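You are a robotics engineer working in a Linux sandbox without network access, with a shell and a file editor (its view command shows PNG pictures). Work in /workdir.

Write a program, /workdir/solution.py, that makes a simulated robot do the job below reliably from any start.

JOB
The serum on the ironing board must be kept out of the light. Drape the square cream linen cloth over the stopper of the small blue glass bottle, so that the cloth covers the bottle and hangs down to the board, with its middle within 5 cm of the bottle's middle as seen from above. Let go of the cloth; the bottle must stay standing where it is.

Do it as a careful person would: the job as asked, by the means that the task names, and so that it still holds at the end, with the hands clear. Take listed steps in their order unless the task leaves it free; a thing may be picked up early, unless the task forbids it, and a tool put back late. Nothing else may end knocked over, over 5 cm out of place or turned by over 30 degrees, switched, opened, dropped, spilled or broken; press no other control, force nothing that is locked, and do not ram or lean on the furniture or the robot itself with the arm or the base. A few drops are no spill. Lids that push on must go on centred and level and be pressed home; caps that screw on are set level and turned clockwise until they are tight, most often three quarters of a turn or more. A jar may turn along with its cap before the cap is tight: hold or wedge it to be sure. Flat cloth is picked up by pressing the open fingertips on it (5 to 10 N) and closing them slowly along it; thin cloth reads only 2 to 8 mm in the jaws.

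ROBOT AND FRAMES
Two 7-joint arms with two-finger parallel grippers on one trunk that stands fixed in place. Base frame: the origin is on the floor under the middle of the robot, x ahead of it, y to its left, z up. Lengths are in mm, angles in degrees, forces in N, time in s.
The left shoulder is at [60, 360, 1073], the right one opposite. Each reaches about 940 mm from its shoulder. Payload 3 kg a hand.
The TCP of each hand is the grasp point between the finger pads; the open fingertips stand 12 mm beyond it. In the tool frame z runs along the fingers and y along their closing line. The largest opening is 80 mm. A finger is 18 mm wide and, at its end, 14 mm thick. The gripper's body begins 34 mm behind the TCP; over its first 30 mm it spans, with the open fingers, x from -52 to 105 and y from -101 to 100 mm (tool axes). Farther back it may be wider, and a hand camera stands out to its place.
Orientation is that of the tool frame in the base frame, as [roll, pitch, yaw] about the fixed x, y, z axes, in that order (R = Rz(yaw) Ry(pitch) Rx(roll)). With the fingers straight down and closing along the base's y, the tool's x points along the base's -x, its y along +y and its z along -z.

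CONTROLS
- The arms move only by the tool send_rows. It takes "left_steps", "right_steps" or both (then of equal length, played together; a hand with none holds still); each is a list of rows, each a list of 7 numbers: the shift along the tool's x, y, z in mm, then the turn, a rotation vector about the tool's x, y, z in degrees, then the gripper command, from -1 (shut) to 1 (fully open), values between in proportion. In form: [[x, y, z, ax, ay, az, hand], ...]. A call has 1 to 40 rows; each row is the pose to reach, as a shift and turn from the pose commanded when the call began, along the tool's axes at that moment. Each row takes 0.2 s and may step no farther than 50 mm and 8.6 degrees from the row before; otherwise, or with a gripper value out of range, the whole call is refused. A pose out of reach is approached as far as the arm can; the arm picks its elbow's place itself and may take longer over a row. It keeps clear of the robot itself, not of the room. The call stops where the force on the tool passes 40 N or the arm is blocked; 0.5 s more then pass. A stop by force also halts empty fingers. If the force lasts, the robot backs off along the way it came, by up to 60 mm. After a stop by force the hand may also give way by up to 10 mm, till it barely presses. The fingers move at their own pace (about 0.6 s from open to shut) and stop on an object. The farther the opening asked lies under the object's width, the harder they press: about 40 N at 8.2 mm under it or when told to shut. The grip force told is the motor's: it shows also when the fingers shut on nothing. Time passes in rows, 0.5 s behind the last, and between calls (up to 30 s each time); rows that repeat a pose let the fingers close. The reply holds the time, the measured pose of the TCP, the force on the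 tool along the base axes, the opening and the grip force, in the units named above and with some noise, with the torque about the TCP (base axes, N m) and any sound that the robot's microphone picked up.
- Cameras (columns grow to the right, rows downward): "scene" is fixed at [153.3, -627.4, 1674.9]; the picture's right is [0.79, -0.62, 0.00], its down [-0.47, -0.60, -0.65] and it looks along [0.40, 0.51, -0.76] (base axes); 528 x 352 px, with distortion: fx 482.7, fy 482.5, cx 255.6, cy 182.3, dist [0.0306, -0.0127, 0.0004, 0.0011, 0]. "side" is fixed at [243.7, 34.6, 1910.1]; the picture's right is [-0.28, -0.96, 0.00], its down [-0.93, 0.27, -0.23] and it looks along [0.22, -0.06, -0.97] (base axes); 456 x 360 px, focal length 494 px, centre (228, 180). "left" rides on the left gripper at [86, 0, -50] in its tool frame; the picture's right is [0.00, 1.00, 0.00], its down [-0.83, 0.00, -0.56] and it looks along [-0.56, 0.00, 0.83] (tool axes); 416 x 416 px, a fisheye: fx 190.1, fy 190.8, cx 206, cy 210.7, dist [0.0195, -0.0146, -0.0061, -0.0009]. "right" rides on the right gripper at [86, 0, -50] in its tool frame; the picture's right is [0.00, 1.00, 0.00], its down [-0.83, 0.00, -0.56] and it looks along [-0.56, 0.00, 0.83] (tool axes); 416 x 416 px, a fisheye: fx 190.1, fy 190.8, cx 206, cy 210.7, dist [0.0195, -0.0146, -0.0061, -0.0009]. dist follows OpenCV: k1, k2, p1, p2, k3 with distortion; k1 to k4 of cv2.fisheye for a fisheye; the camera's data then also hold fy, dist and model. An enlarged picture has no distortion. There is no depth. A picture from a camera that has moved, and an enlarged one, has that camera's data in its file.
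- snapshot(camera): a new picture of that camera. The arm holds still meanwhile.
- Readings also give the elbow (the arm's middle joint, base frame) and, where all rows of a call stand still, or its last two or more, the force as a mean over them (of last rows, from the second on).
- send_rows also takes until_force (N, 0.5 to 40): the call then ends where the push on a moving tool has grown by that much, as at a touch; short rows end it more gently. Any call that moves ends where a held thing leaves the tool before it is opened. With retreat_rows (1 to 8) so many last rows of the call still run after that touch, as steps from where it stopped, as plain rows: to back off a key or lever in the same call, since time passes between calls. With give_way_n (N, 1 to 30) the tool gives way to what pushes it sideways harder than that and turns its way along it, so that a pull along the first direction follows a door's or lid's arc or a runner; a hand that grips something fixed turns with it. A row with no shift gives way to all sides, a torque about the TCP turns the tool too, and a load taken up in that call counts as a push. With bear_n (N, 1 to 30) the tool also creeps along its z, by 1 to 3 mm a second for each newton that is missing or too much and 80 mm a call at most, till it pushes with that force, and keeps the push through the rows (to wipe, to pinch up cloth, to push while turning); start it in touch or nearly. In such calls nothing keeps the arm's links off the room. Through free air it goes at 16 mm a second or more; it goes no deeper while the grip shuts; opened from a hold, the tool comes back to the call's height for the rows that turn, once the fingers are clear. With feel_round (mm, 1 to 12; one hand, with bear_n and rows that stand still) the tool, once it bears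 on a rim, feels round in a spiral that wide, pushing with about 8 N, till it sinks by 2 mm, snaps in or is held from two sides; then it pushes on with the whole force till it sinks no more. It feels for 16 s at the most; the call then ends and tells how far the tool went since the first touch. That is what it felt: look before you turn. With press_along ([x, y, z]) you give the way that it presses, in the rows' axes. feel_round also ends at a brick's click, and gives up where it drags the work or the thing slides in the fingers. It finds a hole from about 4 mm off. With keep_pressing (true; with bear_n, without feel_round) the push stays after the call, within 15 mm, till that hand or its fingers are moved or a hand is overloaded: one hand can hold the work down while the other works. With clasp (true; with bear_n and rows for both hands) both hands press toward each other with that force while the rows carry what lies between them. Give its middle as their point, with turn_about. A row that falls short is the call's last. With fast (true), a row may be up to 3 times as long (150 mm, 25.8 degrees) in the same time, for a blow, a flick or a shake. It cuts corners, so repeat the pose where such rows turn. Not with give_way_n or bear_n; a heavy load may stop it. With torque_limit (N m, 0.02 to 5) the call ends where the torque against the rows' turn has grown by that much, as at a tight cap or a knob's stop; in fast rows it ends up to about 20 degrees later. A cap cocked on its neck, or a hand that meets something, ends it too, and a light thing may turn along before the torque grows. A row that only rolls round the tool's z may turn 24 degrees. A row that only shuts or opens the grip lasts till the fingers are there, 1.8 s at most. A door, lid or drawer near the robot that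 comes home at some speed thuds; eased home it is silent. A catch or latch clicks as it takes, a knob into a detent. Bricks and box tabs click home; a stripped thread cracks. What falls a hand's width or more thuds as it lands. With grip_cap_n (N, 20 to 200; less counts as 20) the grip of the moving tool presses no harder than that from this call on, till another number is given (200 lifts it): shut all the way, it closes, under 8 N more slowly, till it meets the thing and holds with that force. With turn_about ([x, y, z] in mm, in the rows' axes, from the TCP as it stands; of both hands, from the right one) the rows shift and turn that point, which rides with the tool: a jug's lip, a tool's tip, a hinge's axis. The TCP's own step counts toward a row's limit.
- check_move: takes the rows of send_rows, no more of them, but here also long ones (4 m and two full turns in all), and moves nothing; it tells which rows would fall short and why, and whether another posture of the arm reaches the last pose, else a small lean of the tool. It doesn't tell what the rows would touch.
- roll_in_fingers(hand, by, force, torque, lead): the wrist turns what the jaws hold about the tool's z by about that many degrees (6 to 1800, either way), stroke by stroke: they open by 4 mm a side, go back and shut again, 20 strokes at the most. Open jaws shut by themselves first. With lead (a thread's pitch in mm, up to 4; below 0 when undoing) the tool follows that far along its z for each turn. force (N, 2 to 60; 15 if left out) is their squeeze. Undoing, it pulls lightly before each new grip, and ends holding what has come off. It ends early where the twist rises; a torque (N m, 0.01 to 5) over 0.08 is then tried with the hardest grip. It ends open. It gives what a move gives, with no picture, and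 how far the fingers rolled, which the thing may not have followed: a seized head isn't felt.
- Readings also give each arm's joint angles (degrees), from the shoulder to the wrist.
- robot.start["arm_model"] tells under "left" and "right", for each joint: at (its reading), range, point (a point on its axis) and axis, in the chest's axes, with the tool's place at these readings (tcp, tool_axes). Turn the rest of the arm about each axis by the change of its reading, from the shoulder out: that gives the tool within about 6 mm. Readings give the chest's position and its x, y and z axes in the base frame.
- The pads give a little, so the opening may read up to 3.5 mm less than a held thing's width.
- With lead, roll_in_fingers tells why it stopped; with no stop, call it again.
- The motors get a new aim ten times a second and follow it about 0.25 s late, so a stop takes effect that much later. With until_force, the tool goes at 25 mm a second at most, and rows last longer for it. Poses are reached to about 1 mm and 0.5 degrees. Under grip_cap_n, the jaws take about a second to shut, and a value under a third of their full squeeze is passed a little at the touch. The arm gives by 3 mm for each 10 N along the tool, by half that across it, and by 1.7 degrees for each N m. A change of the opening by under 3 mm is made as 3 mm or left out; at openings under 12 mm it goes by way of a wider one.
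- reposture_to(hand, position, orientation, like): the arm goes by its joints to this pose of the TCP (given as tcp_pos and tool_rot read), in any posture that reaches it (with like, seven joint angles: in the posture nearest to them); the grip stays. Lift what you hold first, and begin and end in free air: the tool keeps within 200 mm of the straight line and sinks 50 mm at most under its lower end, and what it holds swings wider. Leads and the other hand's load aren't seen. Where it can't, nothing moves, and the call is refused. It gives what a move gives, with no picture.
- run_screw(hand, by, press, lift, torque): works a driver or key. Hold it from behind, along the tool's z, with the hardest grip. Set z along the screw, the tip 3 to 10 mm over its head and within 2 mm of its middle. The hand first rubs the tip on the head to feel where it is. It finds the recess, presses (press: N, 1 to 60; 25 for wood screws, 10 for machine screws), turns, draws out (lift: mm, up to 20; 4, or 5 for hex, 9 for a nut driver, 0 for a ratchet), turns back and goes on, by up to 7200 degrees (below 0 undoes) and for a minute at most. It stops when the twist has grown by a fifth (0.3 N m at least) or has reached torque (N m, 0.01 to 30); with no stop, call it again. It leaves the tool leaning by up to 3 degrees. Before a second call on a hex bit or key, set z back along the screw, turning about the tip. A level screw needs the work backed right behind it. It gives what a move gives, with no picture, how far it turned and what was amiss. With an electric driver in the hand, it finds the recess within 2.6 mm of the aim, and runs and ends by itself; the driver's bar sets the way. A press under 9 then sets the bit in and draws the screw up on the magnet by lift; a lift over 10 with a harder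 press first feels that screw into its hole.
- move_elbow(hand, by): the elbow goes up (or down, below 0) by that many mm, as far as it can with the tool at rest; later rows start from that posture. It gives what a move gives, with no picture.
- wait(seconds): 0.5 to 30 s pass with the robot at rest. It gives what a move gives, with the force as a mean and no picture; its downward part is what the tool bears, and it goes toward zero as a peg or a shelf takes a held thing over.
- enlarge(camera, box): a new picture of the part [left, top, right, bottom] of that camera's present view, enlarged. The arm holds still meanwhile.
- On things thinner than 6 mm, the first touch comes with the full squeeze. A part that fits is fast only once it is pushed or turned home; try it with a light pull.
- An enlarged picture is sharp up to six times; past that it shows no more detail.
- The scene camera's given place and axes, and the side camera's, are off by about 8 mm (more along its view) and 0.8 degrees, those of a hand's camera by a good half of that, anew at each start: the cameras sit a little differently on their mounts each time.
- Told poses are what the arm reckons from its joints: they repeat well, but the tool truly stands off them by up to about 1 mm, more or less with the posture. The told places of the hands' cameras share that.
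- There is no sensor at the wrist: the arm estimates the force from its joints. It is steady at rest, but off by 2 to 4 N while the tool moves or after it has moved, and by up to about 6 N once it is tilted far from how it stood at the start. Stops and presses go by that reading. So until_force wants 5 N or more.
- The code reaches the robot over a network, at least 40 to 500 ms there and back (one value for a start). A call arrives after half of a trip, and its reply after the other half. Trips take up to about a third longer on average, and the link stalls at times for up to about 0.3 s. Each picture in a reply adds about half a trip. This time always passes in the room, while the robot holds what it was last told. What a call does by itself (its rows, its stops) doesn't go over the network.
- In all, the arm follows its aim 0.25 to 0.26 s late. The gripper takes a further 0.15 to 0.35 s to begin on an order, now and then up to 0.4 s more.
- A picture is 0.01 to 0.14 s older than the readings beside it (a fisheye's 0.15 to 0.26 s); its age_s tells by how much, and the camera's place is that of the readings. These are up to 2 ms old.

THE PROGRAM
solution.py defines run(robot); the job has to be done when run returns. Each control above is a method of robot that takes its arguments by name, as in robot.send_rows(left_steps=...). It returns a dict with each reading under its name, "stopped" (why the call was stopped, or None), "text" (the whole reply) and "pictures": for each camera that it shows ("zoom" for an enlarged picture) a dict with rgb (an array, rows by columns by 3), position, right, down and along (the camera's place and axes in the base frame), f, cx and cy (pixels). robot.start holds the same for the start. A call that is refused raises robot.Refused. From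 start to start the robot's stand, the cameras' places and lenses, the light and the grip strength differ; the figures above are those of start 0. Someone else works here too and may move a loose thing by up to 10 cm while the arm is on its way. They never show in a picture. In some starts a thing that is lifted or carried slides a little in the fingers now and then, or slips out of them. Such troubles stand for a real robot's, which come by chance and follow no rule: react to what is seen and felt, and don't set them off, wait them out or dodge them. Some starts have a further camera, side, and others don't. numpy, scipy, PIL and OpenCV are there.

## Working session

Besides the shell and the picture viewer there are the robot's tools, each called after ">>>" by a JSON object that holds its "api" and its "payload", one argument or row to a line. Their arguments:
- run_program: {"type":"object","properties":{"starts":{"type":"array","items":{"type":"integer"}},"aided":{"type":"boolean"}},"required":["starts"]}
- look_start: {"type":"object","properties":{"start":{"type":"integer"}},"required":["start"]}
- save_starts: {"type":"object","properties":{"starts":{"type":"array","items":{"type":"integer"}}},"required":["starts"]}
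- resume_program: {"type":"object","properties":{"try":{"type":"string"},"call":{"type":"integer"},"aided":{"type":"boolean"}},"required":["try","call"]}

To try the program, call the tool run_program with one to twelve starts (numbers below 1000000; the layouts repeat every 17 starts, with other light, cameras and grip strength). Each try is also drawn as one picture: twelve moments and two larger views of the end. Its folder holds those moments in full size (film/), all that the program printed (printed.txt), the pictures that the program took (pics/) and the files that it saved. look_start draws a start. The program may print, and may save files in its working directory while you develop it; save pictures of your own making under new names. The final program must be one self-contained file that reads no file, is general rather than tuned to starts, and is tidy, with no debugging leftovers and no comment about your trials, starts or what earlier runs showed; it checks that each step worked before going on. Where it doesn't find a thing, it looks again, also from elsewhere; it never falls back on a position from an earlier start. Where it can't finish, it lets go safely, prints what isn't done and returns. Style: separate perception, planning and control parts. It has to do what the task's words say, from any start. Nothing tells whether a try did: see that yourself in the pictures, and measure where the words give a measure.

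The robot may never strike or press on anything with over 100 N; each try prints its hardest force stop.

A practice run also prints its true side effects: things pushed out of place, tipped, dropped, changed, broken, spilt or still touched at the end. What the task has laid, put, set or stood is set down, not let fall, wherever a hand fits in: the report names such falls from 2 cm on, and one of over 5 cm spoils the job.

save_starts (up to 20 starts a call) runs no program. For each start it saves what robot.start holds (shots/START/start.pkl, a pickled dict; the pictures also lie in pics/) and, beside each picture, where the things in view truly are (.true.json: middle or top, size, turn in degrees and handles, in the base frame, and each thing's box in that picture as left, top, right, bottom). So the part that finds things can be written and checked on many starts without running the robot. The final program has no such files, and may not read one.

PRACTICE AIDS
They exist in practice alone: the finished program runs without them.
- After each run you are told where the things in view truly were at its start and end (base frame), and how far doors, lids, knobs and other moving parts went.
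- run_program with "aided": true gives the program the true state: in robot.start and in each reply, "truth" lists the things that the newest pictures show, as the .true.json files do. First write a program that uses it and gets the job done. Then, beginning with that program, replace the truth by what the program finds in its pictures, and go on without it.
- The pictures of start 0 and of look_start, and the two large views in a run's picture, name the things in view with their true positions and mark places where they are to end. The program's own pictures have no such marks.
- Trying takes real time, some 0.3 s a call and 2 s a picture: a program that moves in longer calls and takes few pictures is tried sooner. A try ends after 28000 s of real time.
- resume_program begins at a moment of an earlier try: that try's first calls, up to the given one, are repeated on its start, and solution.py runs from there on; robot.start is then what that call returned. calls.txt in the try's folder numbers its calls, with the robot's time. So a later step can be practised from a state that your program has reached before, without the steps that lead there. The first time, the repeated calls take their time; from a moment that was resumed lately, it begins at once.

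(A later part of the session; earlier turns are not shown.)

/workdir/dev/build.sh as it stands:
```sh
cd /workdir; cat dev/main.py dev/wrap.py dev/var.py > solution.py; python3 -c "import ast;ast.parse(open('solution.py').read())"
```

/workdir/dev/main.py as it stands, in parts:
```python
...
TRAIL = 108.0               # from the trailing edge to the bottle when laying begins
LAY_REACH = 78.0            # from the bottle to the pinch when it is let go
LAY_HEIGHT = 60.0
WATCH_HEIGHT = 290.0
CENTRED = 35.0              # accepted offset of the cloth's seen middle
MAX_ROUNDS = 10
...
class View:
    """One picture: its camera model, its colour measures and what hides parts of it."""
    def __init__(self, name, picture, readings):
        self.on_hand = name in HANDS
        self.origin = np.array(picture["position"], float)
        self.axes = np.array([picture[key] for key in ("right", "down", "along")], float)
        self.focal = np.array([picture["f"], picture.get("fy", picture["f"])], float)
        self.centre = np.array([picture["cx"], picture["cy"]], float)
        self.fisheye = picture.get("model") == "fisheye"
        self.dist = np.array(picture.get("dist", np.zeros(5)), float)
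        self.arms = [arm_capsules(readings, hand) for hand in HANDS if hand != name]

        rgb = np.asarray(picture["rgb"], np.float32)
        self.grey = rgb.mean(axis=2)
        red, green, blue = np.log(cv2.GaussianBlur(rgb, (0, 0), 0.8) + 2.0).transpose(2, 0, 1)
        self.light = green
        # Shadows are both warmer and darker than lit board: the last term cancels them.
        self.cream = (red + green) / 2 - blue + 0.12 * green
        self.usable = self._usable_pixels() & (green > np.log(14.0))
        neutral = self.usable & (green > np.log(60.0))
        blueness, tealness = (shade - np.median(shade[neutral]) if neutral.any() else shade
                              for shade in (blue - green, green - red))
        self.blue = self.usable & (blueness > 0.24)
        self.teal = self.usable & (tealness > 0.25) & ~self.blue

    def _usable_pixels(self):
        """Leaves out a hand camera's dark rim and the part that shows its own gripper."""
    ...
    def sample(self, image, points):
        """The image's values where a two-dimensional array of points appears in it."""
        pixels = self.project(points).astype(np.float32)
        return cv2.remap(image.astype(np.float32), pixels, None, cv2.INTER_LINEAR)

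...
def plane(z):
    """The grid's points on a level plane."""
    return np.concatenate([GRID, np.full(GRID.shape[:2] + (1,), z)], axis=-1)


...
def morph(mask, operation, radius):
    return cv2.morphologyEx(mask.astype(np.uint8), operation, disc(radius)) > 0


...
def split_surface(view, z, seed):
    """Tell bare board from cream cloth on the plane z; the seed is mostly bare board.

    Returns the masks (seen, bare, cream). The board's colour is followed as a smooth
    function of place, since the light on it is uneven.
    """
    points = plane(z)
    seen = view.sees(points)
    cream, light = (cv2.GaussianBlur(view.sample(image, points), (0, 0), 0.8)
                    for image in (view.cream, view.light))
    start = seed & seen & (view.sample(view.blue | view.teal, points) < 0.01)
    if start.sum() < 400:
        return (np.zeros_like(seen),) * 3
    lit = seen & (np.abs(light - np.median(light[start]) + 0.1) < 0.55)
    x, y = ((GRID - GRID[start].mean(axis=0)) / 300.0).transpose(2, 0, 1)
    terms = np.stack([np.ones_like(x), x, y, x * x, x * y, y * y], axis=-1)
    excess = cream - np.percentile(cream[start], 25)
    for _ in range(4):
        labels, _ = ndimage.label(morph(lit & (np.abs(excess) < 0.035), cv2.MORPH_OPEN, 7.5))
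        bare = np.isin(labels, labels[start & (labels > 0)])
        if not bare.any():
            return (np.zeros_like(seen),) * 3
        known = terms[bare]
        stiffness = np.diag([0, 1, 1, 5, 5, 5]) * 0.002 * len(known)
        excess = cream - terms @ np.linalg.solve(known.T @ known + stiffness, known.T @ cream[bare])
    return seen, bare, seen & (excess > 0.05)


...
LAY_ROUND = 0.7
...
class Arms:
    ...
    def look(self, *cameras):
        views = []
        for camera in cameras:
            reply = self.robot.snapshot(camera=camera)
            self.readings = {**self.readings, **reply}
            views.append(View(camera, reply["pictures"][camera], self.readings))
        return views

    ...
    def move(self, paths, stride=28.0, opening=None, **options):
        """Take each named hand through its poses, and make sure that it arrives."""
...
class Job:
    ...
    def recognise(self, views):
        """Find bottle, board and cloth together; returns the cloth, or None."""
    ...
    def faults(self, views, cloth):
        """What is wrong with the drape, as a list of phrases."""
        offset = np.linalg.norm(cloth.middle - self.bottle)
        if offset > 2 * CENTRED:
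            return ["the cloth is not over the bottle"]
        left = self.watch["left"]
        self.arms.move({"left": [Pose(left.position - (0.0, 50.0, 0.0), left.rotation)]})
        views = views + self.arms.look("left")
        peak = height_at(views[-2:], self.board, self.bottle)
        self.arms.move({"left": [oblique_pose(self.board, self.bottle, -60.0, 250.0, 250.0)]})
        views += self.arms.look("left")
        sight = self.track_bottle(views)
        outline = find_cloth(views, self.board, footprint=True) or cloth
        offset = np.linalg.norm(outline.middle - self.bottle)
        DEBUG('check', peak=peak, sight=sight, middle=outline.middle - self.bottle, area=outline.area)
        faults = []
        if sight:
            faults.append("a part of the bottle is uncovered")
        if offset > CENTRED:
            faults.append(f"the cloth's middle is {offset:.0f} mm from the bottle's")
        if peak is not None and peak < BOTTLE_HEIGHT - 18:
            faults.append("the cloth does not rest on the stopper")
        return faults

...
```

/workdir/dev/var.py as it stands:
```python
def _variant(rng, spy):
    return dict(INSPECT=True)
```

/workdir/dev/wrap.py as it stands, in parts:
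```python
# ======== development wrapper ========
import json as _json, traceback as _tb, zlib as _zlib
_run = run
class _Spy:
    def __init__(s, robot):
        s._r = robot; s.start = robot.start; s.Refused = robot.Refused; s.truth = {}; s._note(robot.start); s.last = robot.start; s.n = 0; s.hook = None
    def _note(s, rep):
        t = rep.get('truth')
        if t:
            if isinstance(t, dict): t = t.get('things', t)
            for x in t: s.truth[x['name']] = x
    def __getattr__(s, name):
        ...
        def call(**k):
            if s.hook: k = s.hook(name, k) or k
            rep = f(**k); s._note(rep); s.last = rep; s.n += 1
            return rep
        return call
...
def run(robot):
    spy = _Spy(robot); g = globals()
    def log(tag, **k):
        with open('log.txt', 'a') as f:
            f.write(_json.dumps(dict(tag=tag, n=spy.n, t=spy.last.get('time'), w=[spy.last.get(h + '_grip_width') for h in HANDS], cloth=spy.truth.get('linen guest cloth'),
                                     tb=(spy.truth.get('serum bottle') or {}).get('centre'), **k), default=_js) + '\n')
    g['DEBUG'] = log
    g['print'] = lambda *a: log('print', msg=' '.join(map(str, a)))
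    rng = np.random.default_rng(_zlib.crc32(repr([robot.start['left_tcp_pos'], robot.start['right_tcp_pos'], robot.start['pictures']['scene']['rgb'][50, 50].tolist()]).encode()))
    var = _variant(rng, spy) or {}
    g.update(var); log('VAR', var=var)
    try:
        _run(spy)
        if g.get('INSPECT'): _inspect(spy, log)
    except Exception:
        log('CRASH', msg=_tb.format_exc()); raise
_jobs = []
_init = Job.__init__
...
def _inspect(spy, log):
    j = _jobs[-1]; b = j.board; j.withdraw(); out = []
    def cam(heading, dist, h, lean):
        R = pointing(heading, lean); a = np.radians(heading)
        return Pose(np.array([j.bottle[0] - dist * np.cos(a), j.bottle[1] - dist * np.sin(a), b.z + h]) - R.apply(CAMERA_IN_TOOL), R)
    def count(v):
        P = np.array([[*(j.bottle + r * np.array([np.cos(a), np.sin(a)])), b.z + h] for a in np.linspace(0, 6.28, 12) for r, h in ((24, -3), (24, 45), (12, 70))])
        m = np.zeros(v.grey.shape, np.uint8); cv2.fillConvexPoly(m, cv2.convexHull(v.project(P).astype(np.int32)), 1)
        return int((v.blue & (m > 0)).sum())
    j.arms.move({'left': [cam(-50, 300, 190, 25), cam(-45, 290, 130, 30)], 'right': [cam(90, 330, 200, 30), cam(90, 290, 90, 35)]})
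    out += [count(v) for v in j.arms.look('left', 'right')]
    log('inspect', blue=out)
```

View /workdir/runs/007_start103/film.png

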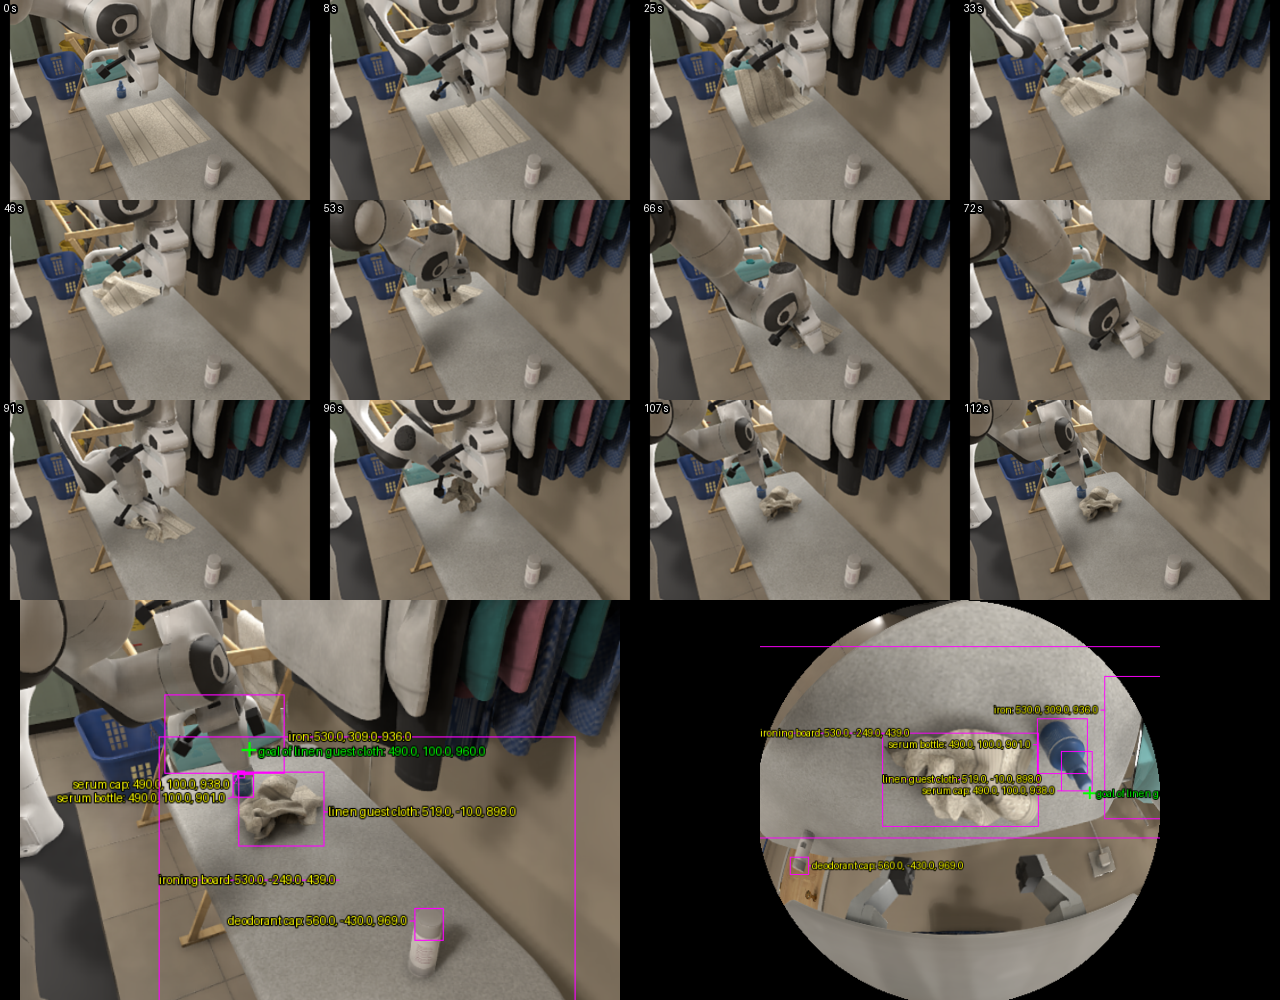

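```bash
cd /workdir; ls runs/007_start103/pics | head -40; grep '"check"' runs/007_start103/log.txt | head -1; cat dev/tile.py; cat dev/off.py
```

```text
000_left.json
000_left.png
000_right.json
000_right.png
000_scene.json
000_scene.png
000_side.json
000_side.png
002_right.json
002_right.png
003_left.json
003_left.png
004_right.json
004_right.png
005_left.json
005_left.png
008_left.json
008_left.png
009_right.json
009_right.png
016_right.json
016_right.png
017_left.json
017_left.png
020_right.json
020_right.png
021_left.json
021_left.png
023_right.json
023_right.png
024_left.json
024_left.png
030_right.json
030_right.png
031_left.json
031_left.png
034_left.json
034_left.png
036_left.json
036_left.png
{"tag": "check", "n": 31, "t": null, "w": [null, null], "cloth": {"name": "linen guest cloth", "centre": [500.0, 116.0, 905.0], "corners": [[386.0, 169.0, 880.0], [414.0, -19.0, 880.0], [667.0, 64.0, 880.0], [536.0, 248.0, 889.0]], "top_z": 962.0, "own_corners": [[667.0, 64.0, 880.0], [498.0, 216.0, 880.0], [386.0, 169.0, 880.0], [414.0, -19.0, 880.0]], "lies_open": 0.61}, "tb": [490.0, 100.0, 901.0], "peak": 60.0, "sight": null, "middle": [-26.12, -23.83], "area": 18650.0}
import sys,cv2,numpy as np,os
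out,n,sc=sys.argv[1],int(sys.argv[2]),float(sys.argv[3]); ims=[]
for f in sys.argv[4:]:
    im=cv2.imread(f)
    im=cv2.resize(im,None,fx=sc,fy=sc,interpolation=cv2.INTER_CUBIC if sc>1 else cv2.INTER_AREA)
    p=f.split('/'); cv2.putText(im,(p[1] if p[0]=='runs' else '')+' '+p[-1][:-4],(3,14),0,0.45,(0,255,255),1); ims.append(im)
H=max(i.shape[0] for i in ims);W=max(i.shape[1] for i in ims)
o=np.zeros((H*((len(ims)+n-1)//n),W*n,3),np.uint8)
for k,i in enumerate(ims): o[k//n*H:k//n*H+i.shape[0],k%n*W:k%n*W+i.shape[1]]=i
cv2.imwrite(out,o)
import sys,glob,json,pickle,time,types,numpy as np,cv2
sys.path.insert(0,'dev'); import main as M
tiles=[]
for s in sorted(int(d.split('/')[1]) for d in glob.glob('shots/*')):
    d=pickle.load(open(f'shots/{s}/start.pkl','rb'))
    th={t['name']:t for f in glob.glob(f'shots/{s}/pics/*.true.json') for t in json.load(open(f))['things']}
    c=np.array(th['linen guest cloth']['centre']); b=np.array(th['serum bottle']['centre'])
    t0=time.time(); j=M.Job(types.SimpleNamespace(start=d))
    views=[M.View(n,p,d) for n,p in d['pictures'].items()]
    cl=j.recognise(views)
    if not cl: print(s,'FAIL'); continue
    B=j.board; sg=M.sight_bottle([v for v in views if v.on_hand],B); p=j.plan_leading_pinch(cl)
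    r=lambda a:np.round(a).astype(int).tolist()
    print(s,'z',r(B.z-879),'b',r(j.bottle-b[:2]),r(sg[0]-b[:2]),r(sg[1]),'c',r(cl.middle-c[:2]),'side',r(j.side),'edges',r([B.near-c[0],B.far-c[0]]),'iron',r(B.iron-b[1]),'pinch',p and r(p.apply((0,0,12))[:2]-c[:2]),'%.1fs'%(time.time()-t0))
```

```bash
cd /workdir; f=""; for s in 101 102 103 104; do f="$f $(ls runs/007_start$s/pics/03[0-6]_*.png | head -4)"; done; python3 dev/tile.py /tmp/a.png 4 1 $f
```

```text
(no output)
```

View /tmp/a.png

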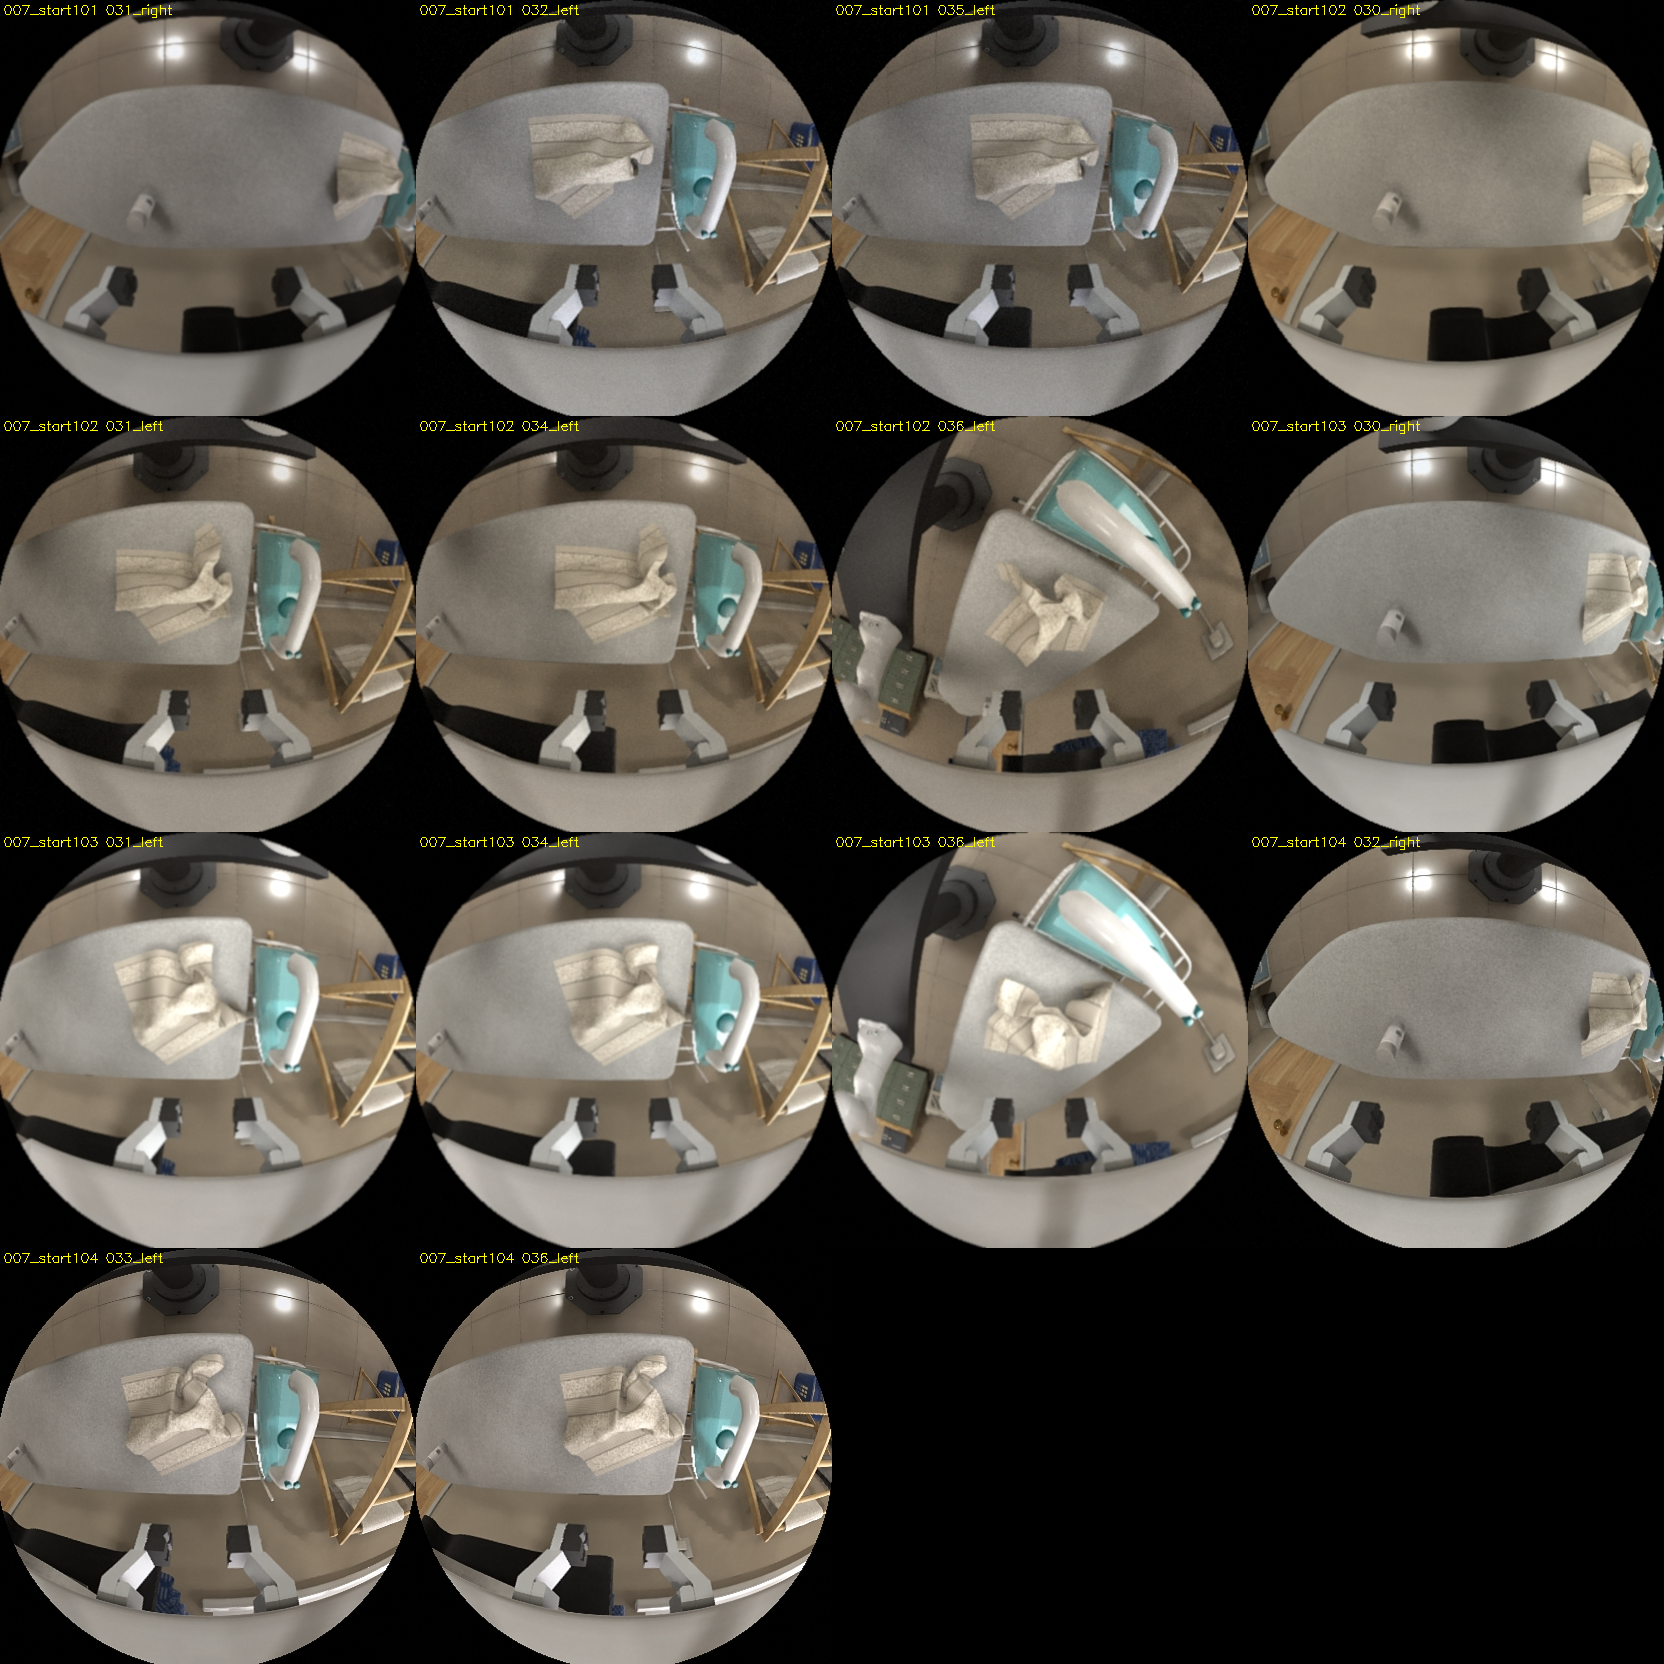

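```bash
cd /workdir; cat > /tmp/br.py <<'E'
import sys,glob,json,pickle,types,numpy as np,cv2
sys.path.insert(0,'dev'); import main as M
for s in sorted(int(d.split('/')[1]) for d in glob.glob('shots/*')):
    d=pickle.load(open(f'shots/{s}/start.pkl','rb'))
    j=M.Job(types.SimpleNamespace(start=d)); views=[M.View(n,p,d) for n,p in d['pictures'].items()]
    cl=j.recognise(views); o=[]
    for n,v in zip(d['pictures'],views):
        if not v.on_hand: continue
        mx=v.sample(d['pictures'][n]['rgb'].max(axis=2),M.plane(j.board.z)); seen,bare,cream=M.split_surface(v,j.board.z,M.morph(j.board.top,cv2.MORPH_ERODE,7.5))
        b=bare&j.board.top; c=cl.mask&seen
        o.append((np.percentile(mx[b],[50,99.5]).astype(int).tolist(), np.percentile(mx[c],[50,99]).astype(int).tolist() if c.any() else None))
    print(s,o)
E
python3 /tmp/br.py | awk '{printf "%s | ", $0; if (NR%2==0) print ""}'
```

```text
0 [([123, 158], [134, 161]), ([153, 178], [165, 187])] | 1 [([150, 202], [182, 211]), ([139, 178], [162, 190])] | 
2 [([130, 166], [159, 180]), ([129, 171], [160, 182])] | 3 [([150, 197], [171, 206]), ([150, 180], [150, 180])] | 
4 [([131, 176], [156, 178]), ([140, 180], [165, 189])] | 5 [([138, 177], [158, 187]), ([148, 174], [161, 186])] | 
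6 [([136, 168], [147, 176]), ([169, 195], [186, 211])] | 7 [([168, 232], [200, 234]), ([155, 193], [183, 210])] | 
8 [([134, 171], [160, 182]), ([146, 186], [169, 190])] | 9 [([134, 176], [154, 183]), ([152, 180], [159, 187])] | 
10 [([167, 218], [202, 232]), ([159, 195], [179, 203])] | 11 [([142, 183], [172, 199]), ([161, 186], [186, 210])] | 
12 [([139, 195], [164, 200]), ([130, 160], [130, 156])] | 13 [([136, 172], [155, 185]), ([155, 179], [172, 196])] | 
14 [([125, 161], [154, 177]), ([163, 192], [189, 214])] | 15 [([135, 179], [161, 184]), ([157, 206], [180, 206])] | 
16 [([151, 202], [188, 218]), ([128, 167], [157, 181])] | 101 [([140, 184], [169, 191]), ([137, 176], [163, 185])] | 
102 [([132, 175], [147, 175]), ([137, 163], [141, 166])] | 103 [([135, 195], [160, 199]), ([176, 210], [190, 221])] | 
104 [([144, 187], [175, 202]), ([155, 185], [173, 196])] | 105 [([146, 194], [172, 204]), ([175, 203], [182, 210])] | 
106 [([129, 171], [154, 175]), ([161, 197], [171, 196])] | 107 [([144, 189], [166, 196]), ([155, 185], [177, 206])] | 
108 [([136, 180], [158, 185]), ([135, 182], [152, 184])] | 109 [([130, 173], [155, 183]), ([158, 212], [184, 217])] | 
110 [([150, 211], [191, 223]), ([145, 200], [179, 211])] | 111 [([160, 207], [178, 217]), ([169, 198], [178, 209])] | 
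112 [([145, 207], [174, 203]), ([139, 180], [163, 185])] | 113 [([131, 174], [166, 195]), ([155, 195], [175, 205])] | 
114 [([123, 179], [148, 182]), ([158, 196], [166, 199])] | 115 [([130, 171], [154, 181]), ([149, 186], [157, 185])] | 
116 [([132, 177], [162, 187]), ([141, 186], [164, 189])] | 117 [([139, 179], [162, 187]), ([135, 171], [158, 183])] | 
118 [([149, 205], [182, 213]), ([162, 204], [182, 214])] | 119 [([147, 184], [163, 188]), ([146, 178], [157, 182])] | 
120 [([145, 192], [171, 198]), ([133, 173], [147, 174])] | 
```

```bash
cd /workdir; python3 - <<'E'
s=open('dev/main.py').read()
s=s.replace("""        self.usable = self._usable_pixels() & (green > np.log(14.0))
""","""        self.burnt_out = rgb.max(axis=2) > 246      # on the board, only raised cloth is this bright
        self.usable = self._usable_pixels() & (green > np.log(14.0))
""")
s=s.replace("""    lit = seen & (np.abs(light - np.median(light[start]) + 0.1) < 0.55)
""","""    burnt_out = view.sample(view.burnt_out, points) > 0.3
    lit = seen & ~burnt_out & (np.abs(light - np.median(light[start]) + 0.1) < 0.55)
""")
s=s.replace("return seen, bare, seen & (excess > 0.05)","return seen, bare, seen & ((excess > 0.05) | burnt_out)")
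s=s.replace("CENTRED = 35.0 ","CENTRED = 60.0 ")
s=s.replace("BOTTLE_HEIGHT - 18","BOTTLE_HEIGHT - 26")
open('dev/main.py','w').write(s)
w=open('dev/wrap.py').read()
w=w.replace("import json as _json,","import pickle as _pickle, json as _json,")
w=w.replace("s.n = 0; s.hook = None","s.n = 0; s.hook = None; s.shots = []; s.all = {k: v for k, v in robot.start.items() if k not in ('pictures', 'arm_model')}")
w=w.replace("""rep = f(**k); s._note(rep); s.last = rep; s.n += 1
""","""rep = f(**k); s._note(rep); s.n += 1
            s.all.update({a: b for a, b in rep.items() if a not in ('pictures', 'truth', 'text')}); s.last = s.all
            if name == 'snapshot':
                p = dict(rep['pictures'][k['camera']]); p['rgb'] = cv2.imencode('.png', np.ascontiguousarray(p['rgb']))[1]
                s.shots.append(dict(n=s.n, cam=k['camera'], pic=p, readings=dict(s.all), truth=dict(s.truth)))
""")
w=w.replace("""        log('CRASH', msg=_tb.format_exc()); raise
""","""        log('CRASH', msg=_tb.format_exc()[-300:])
    j = _jobs[-1]
    _pickle.dump(dict(shots=spy.shots, board=j.board and dict(vars(j.board)), bottle=j.bottle), open('shots.pkl', 'wb'))
""")
w=w.replace("'right': [cam(90, 330, 200, 30), cam(90, 290, 90, 35)]","'right': [cam(62, 330, 200, 30), cam(62, 290, 100, 30)]")
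w=w.replace("""    out += [count(v) for v in j.arms.look('left', 'right')]
""","""    out += [count(v) for v in j.arms.look('left', 'right')]
    j.arms.move({'left': [cam(-45, 290, 200, 25)], 'right': [cam(62, 330, 200, 30)]})
""")
open('dev/wrap.py','w').write(w)
open('dev/var.py','w').write('''def _variant(rng, spy):
    return dict(INSPECT=True, TRAIL=float(rng.uniform(110, 140)), LAY_REACH=float(rng.uniform(58, 80)), LAY_HEIGHT=float(rng.uniform(52, 64)), LAY_ROUND=float(rng.uniform(0.2, 0.9)))
''')
E
sh dev/build.sh
```

```text
(no output)
```

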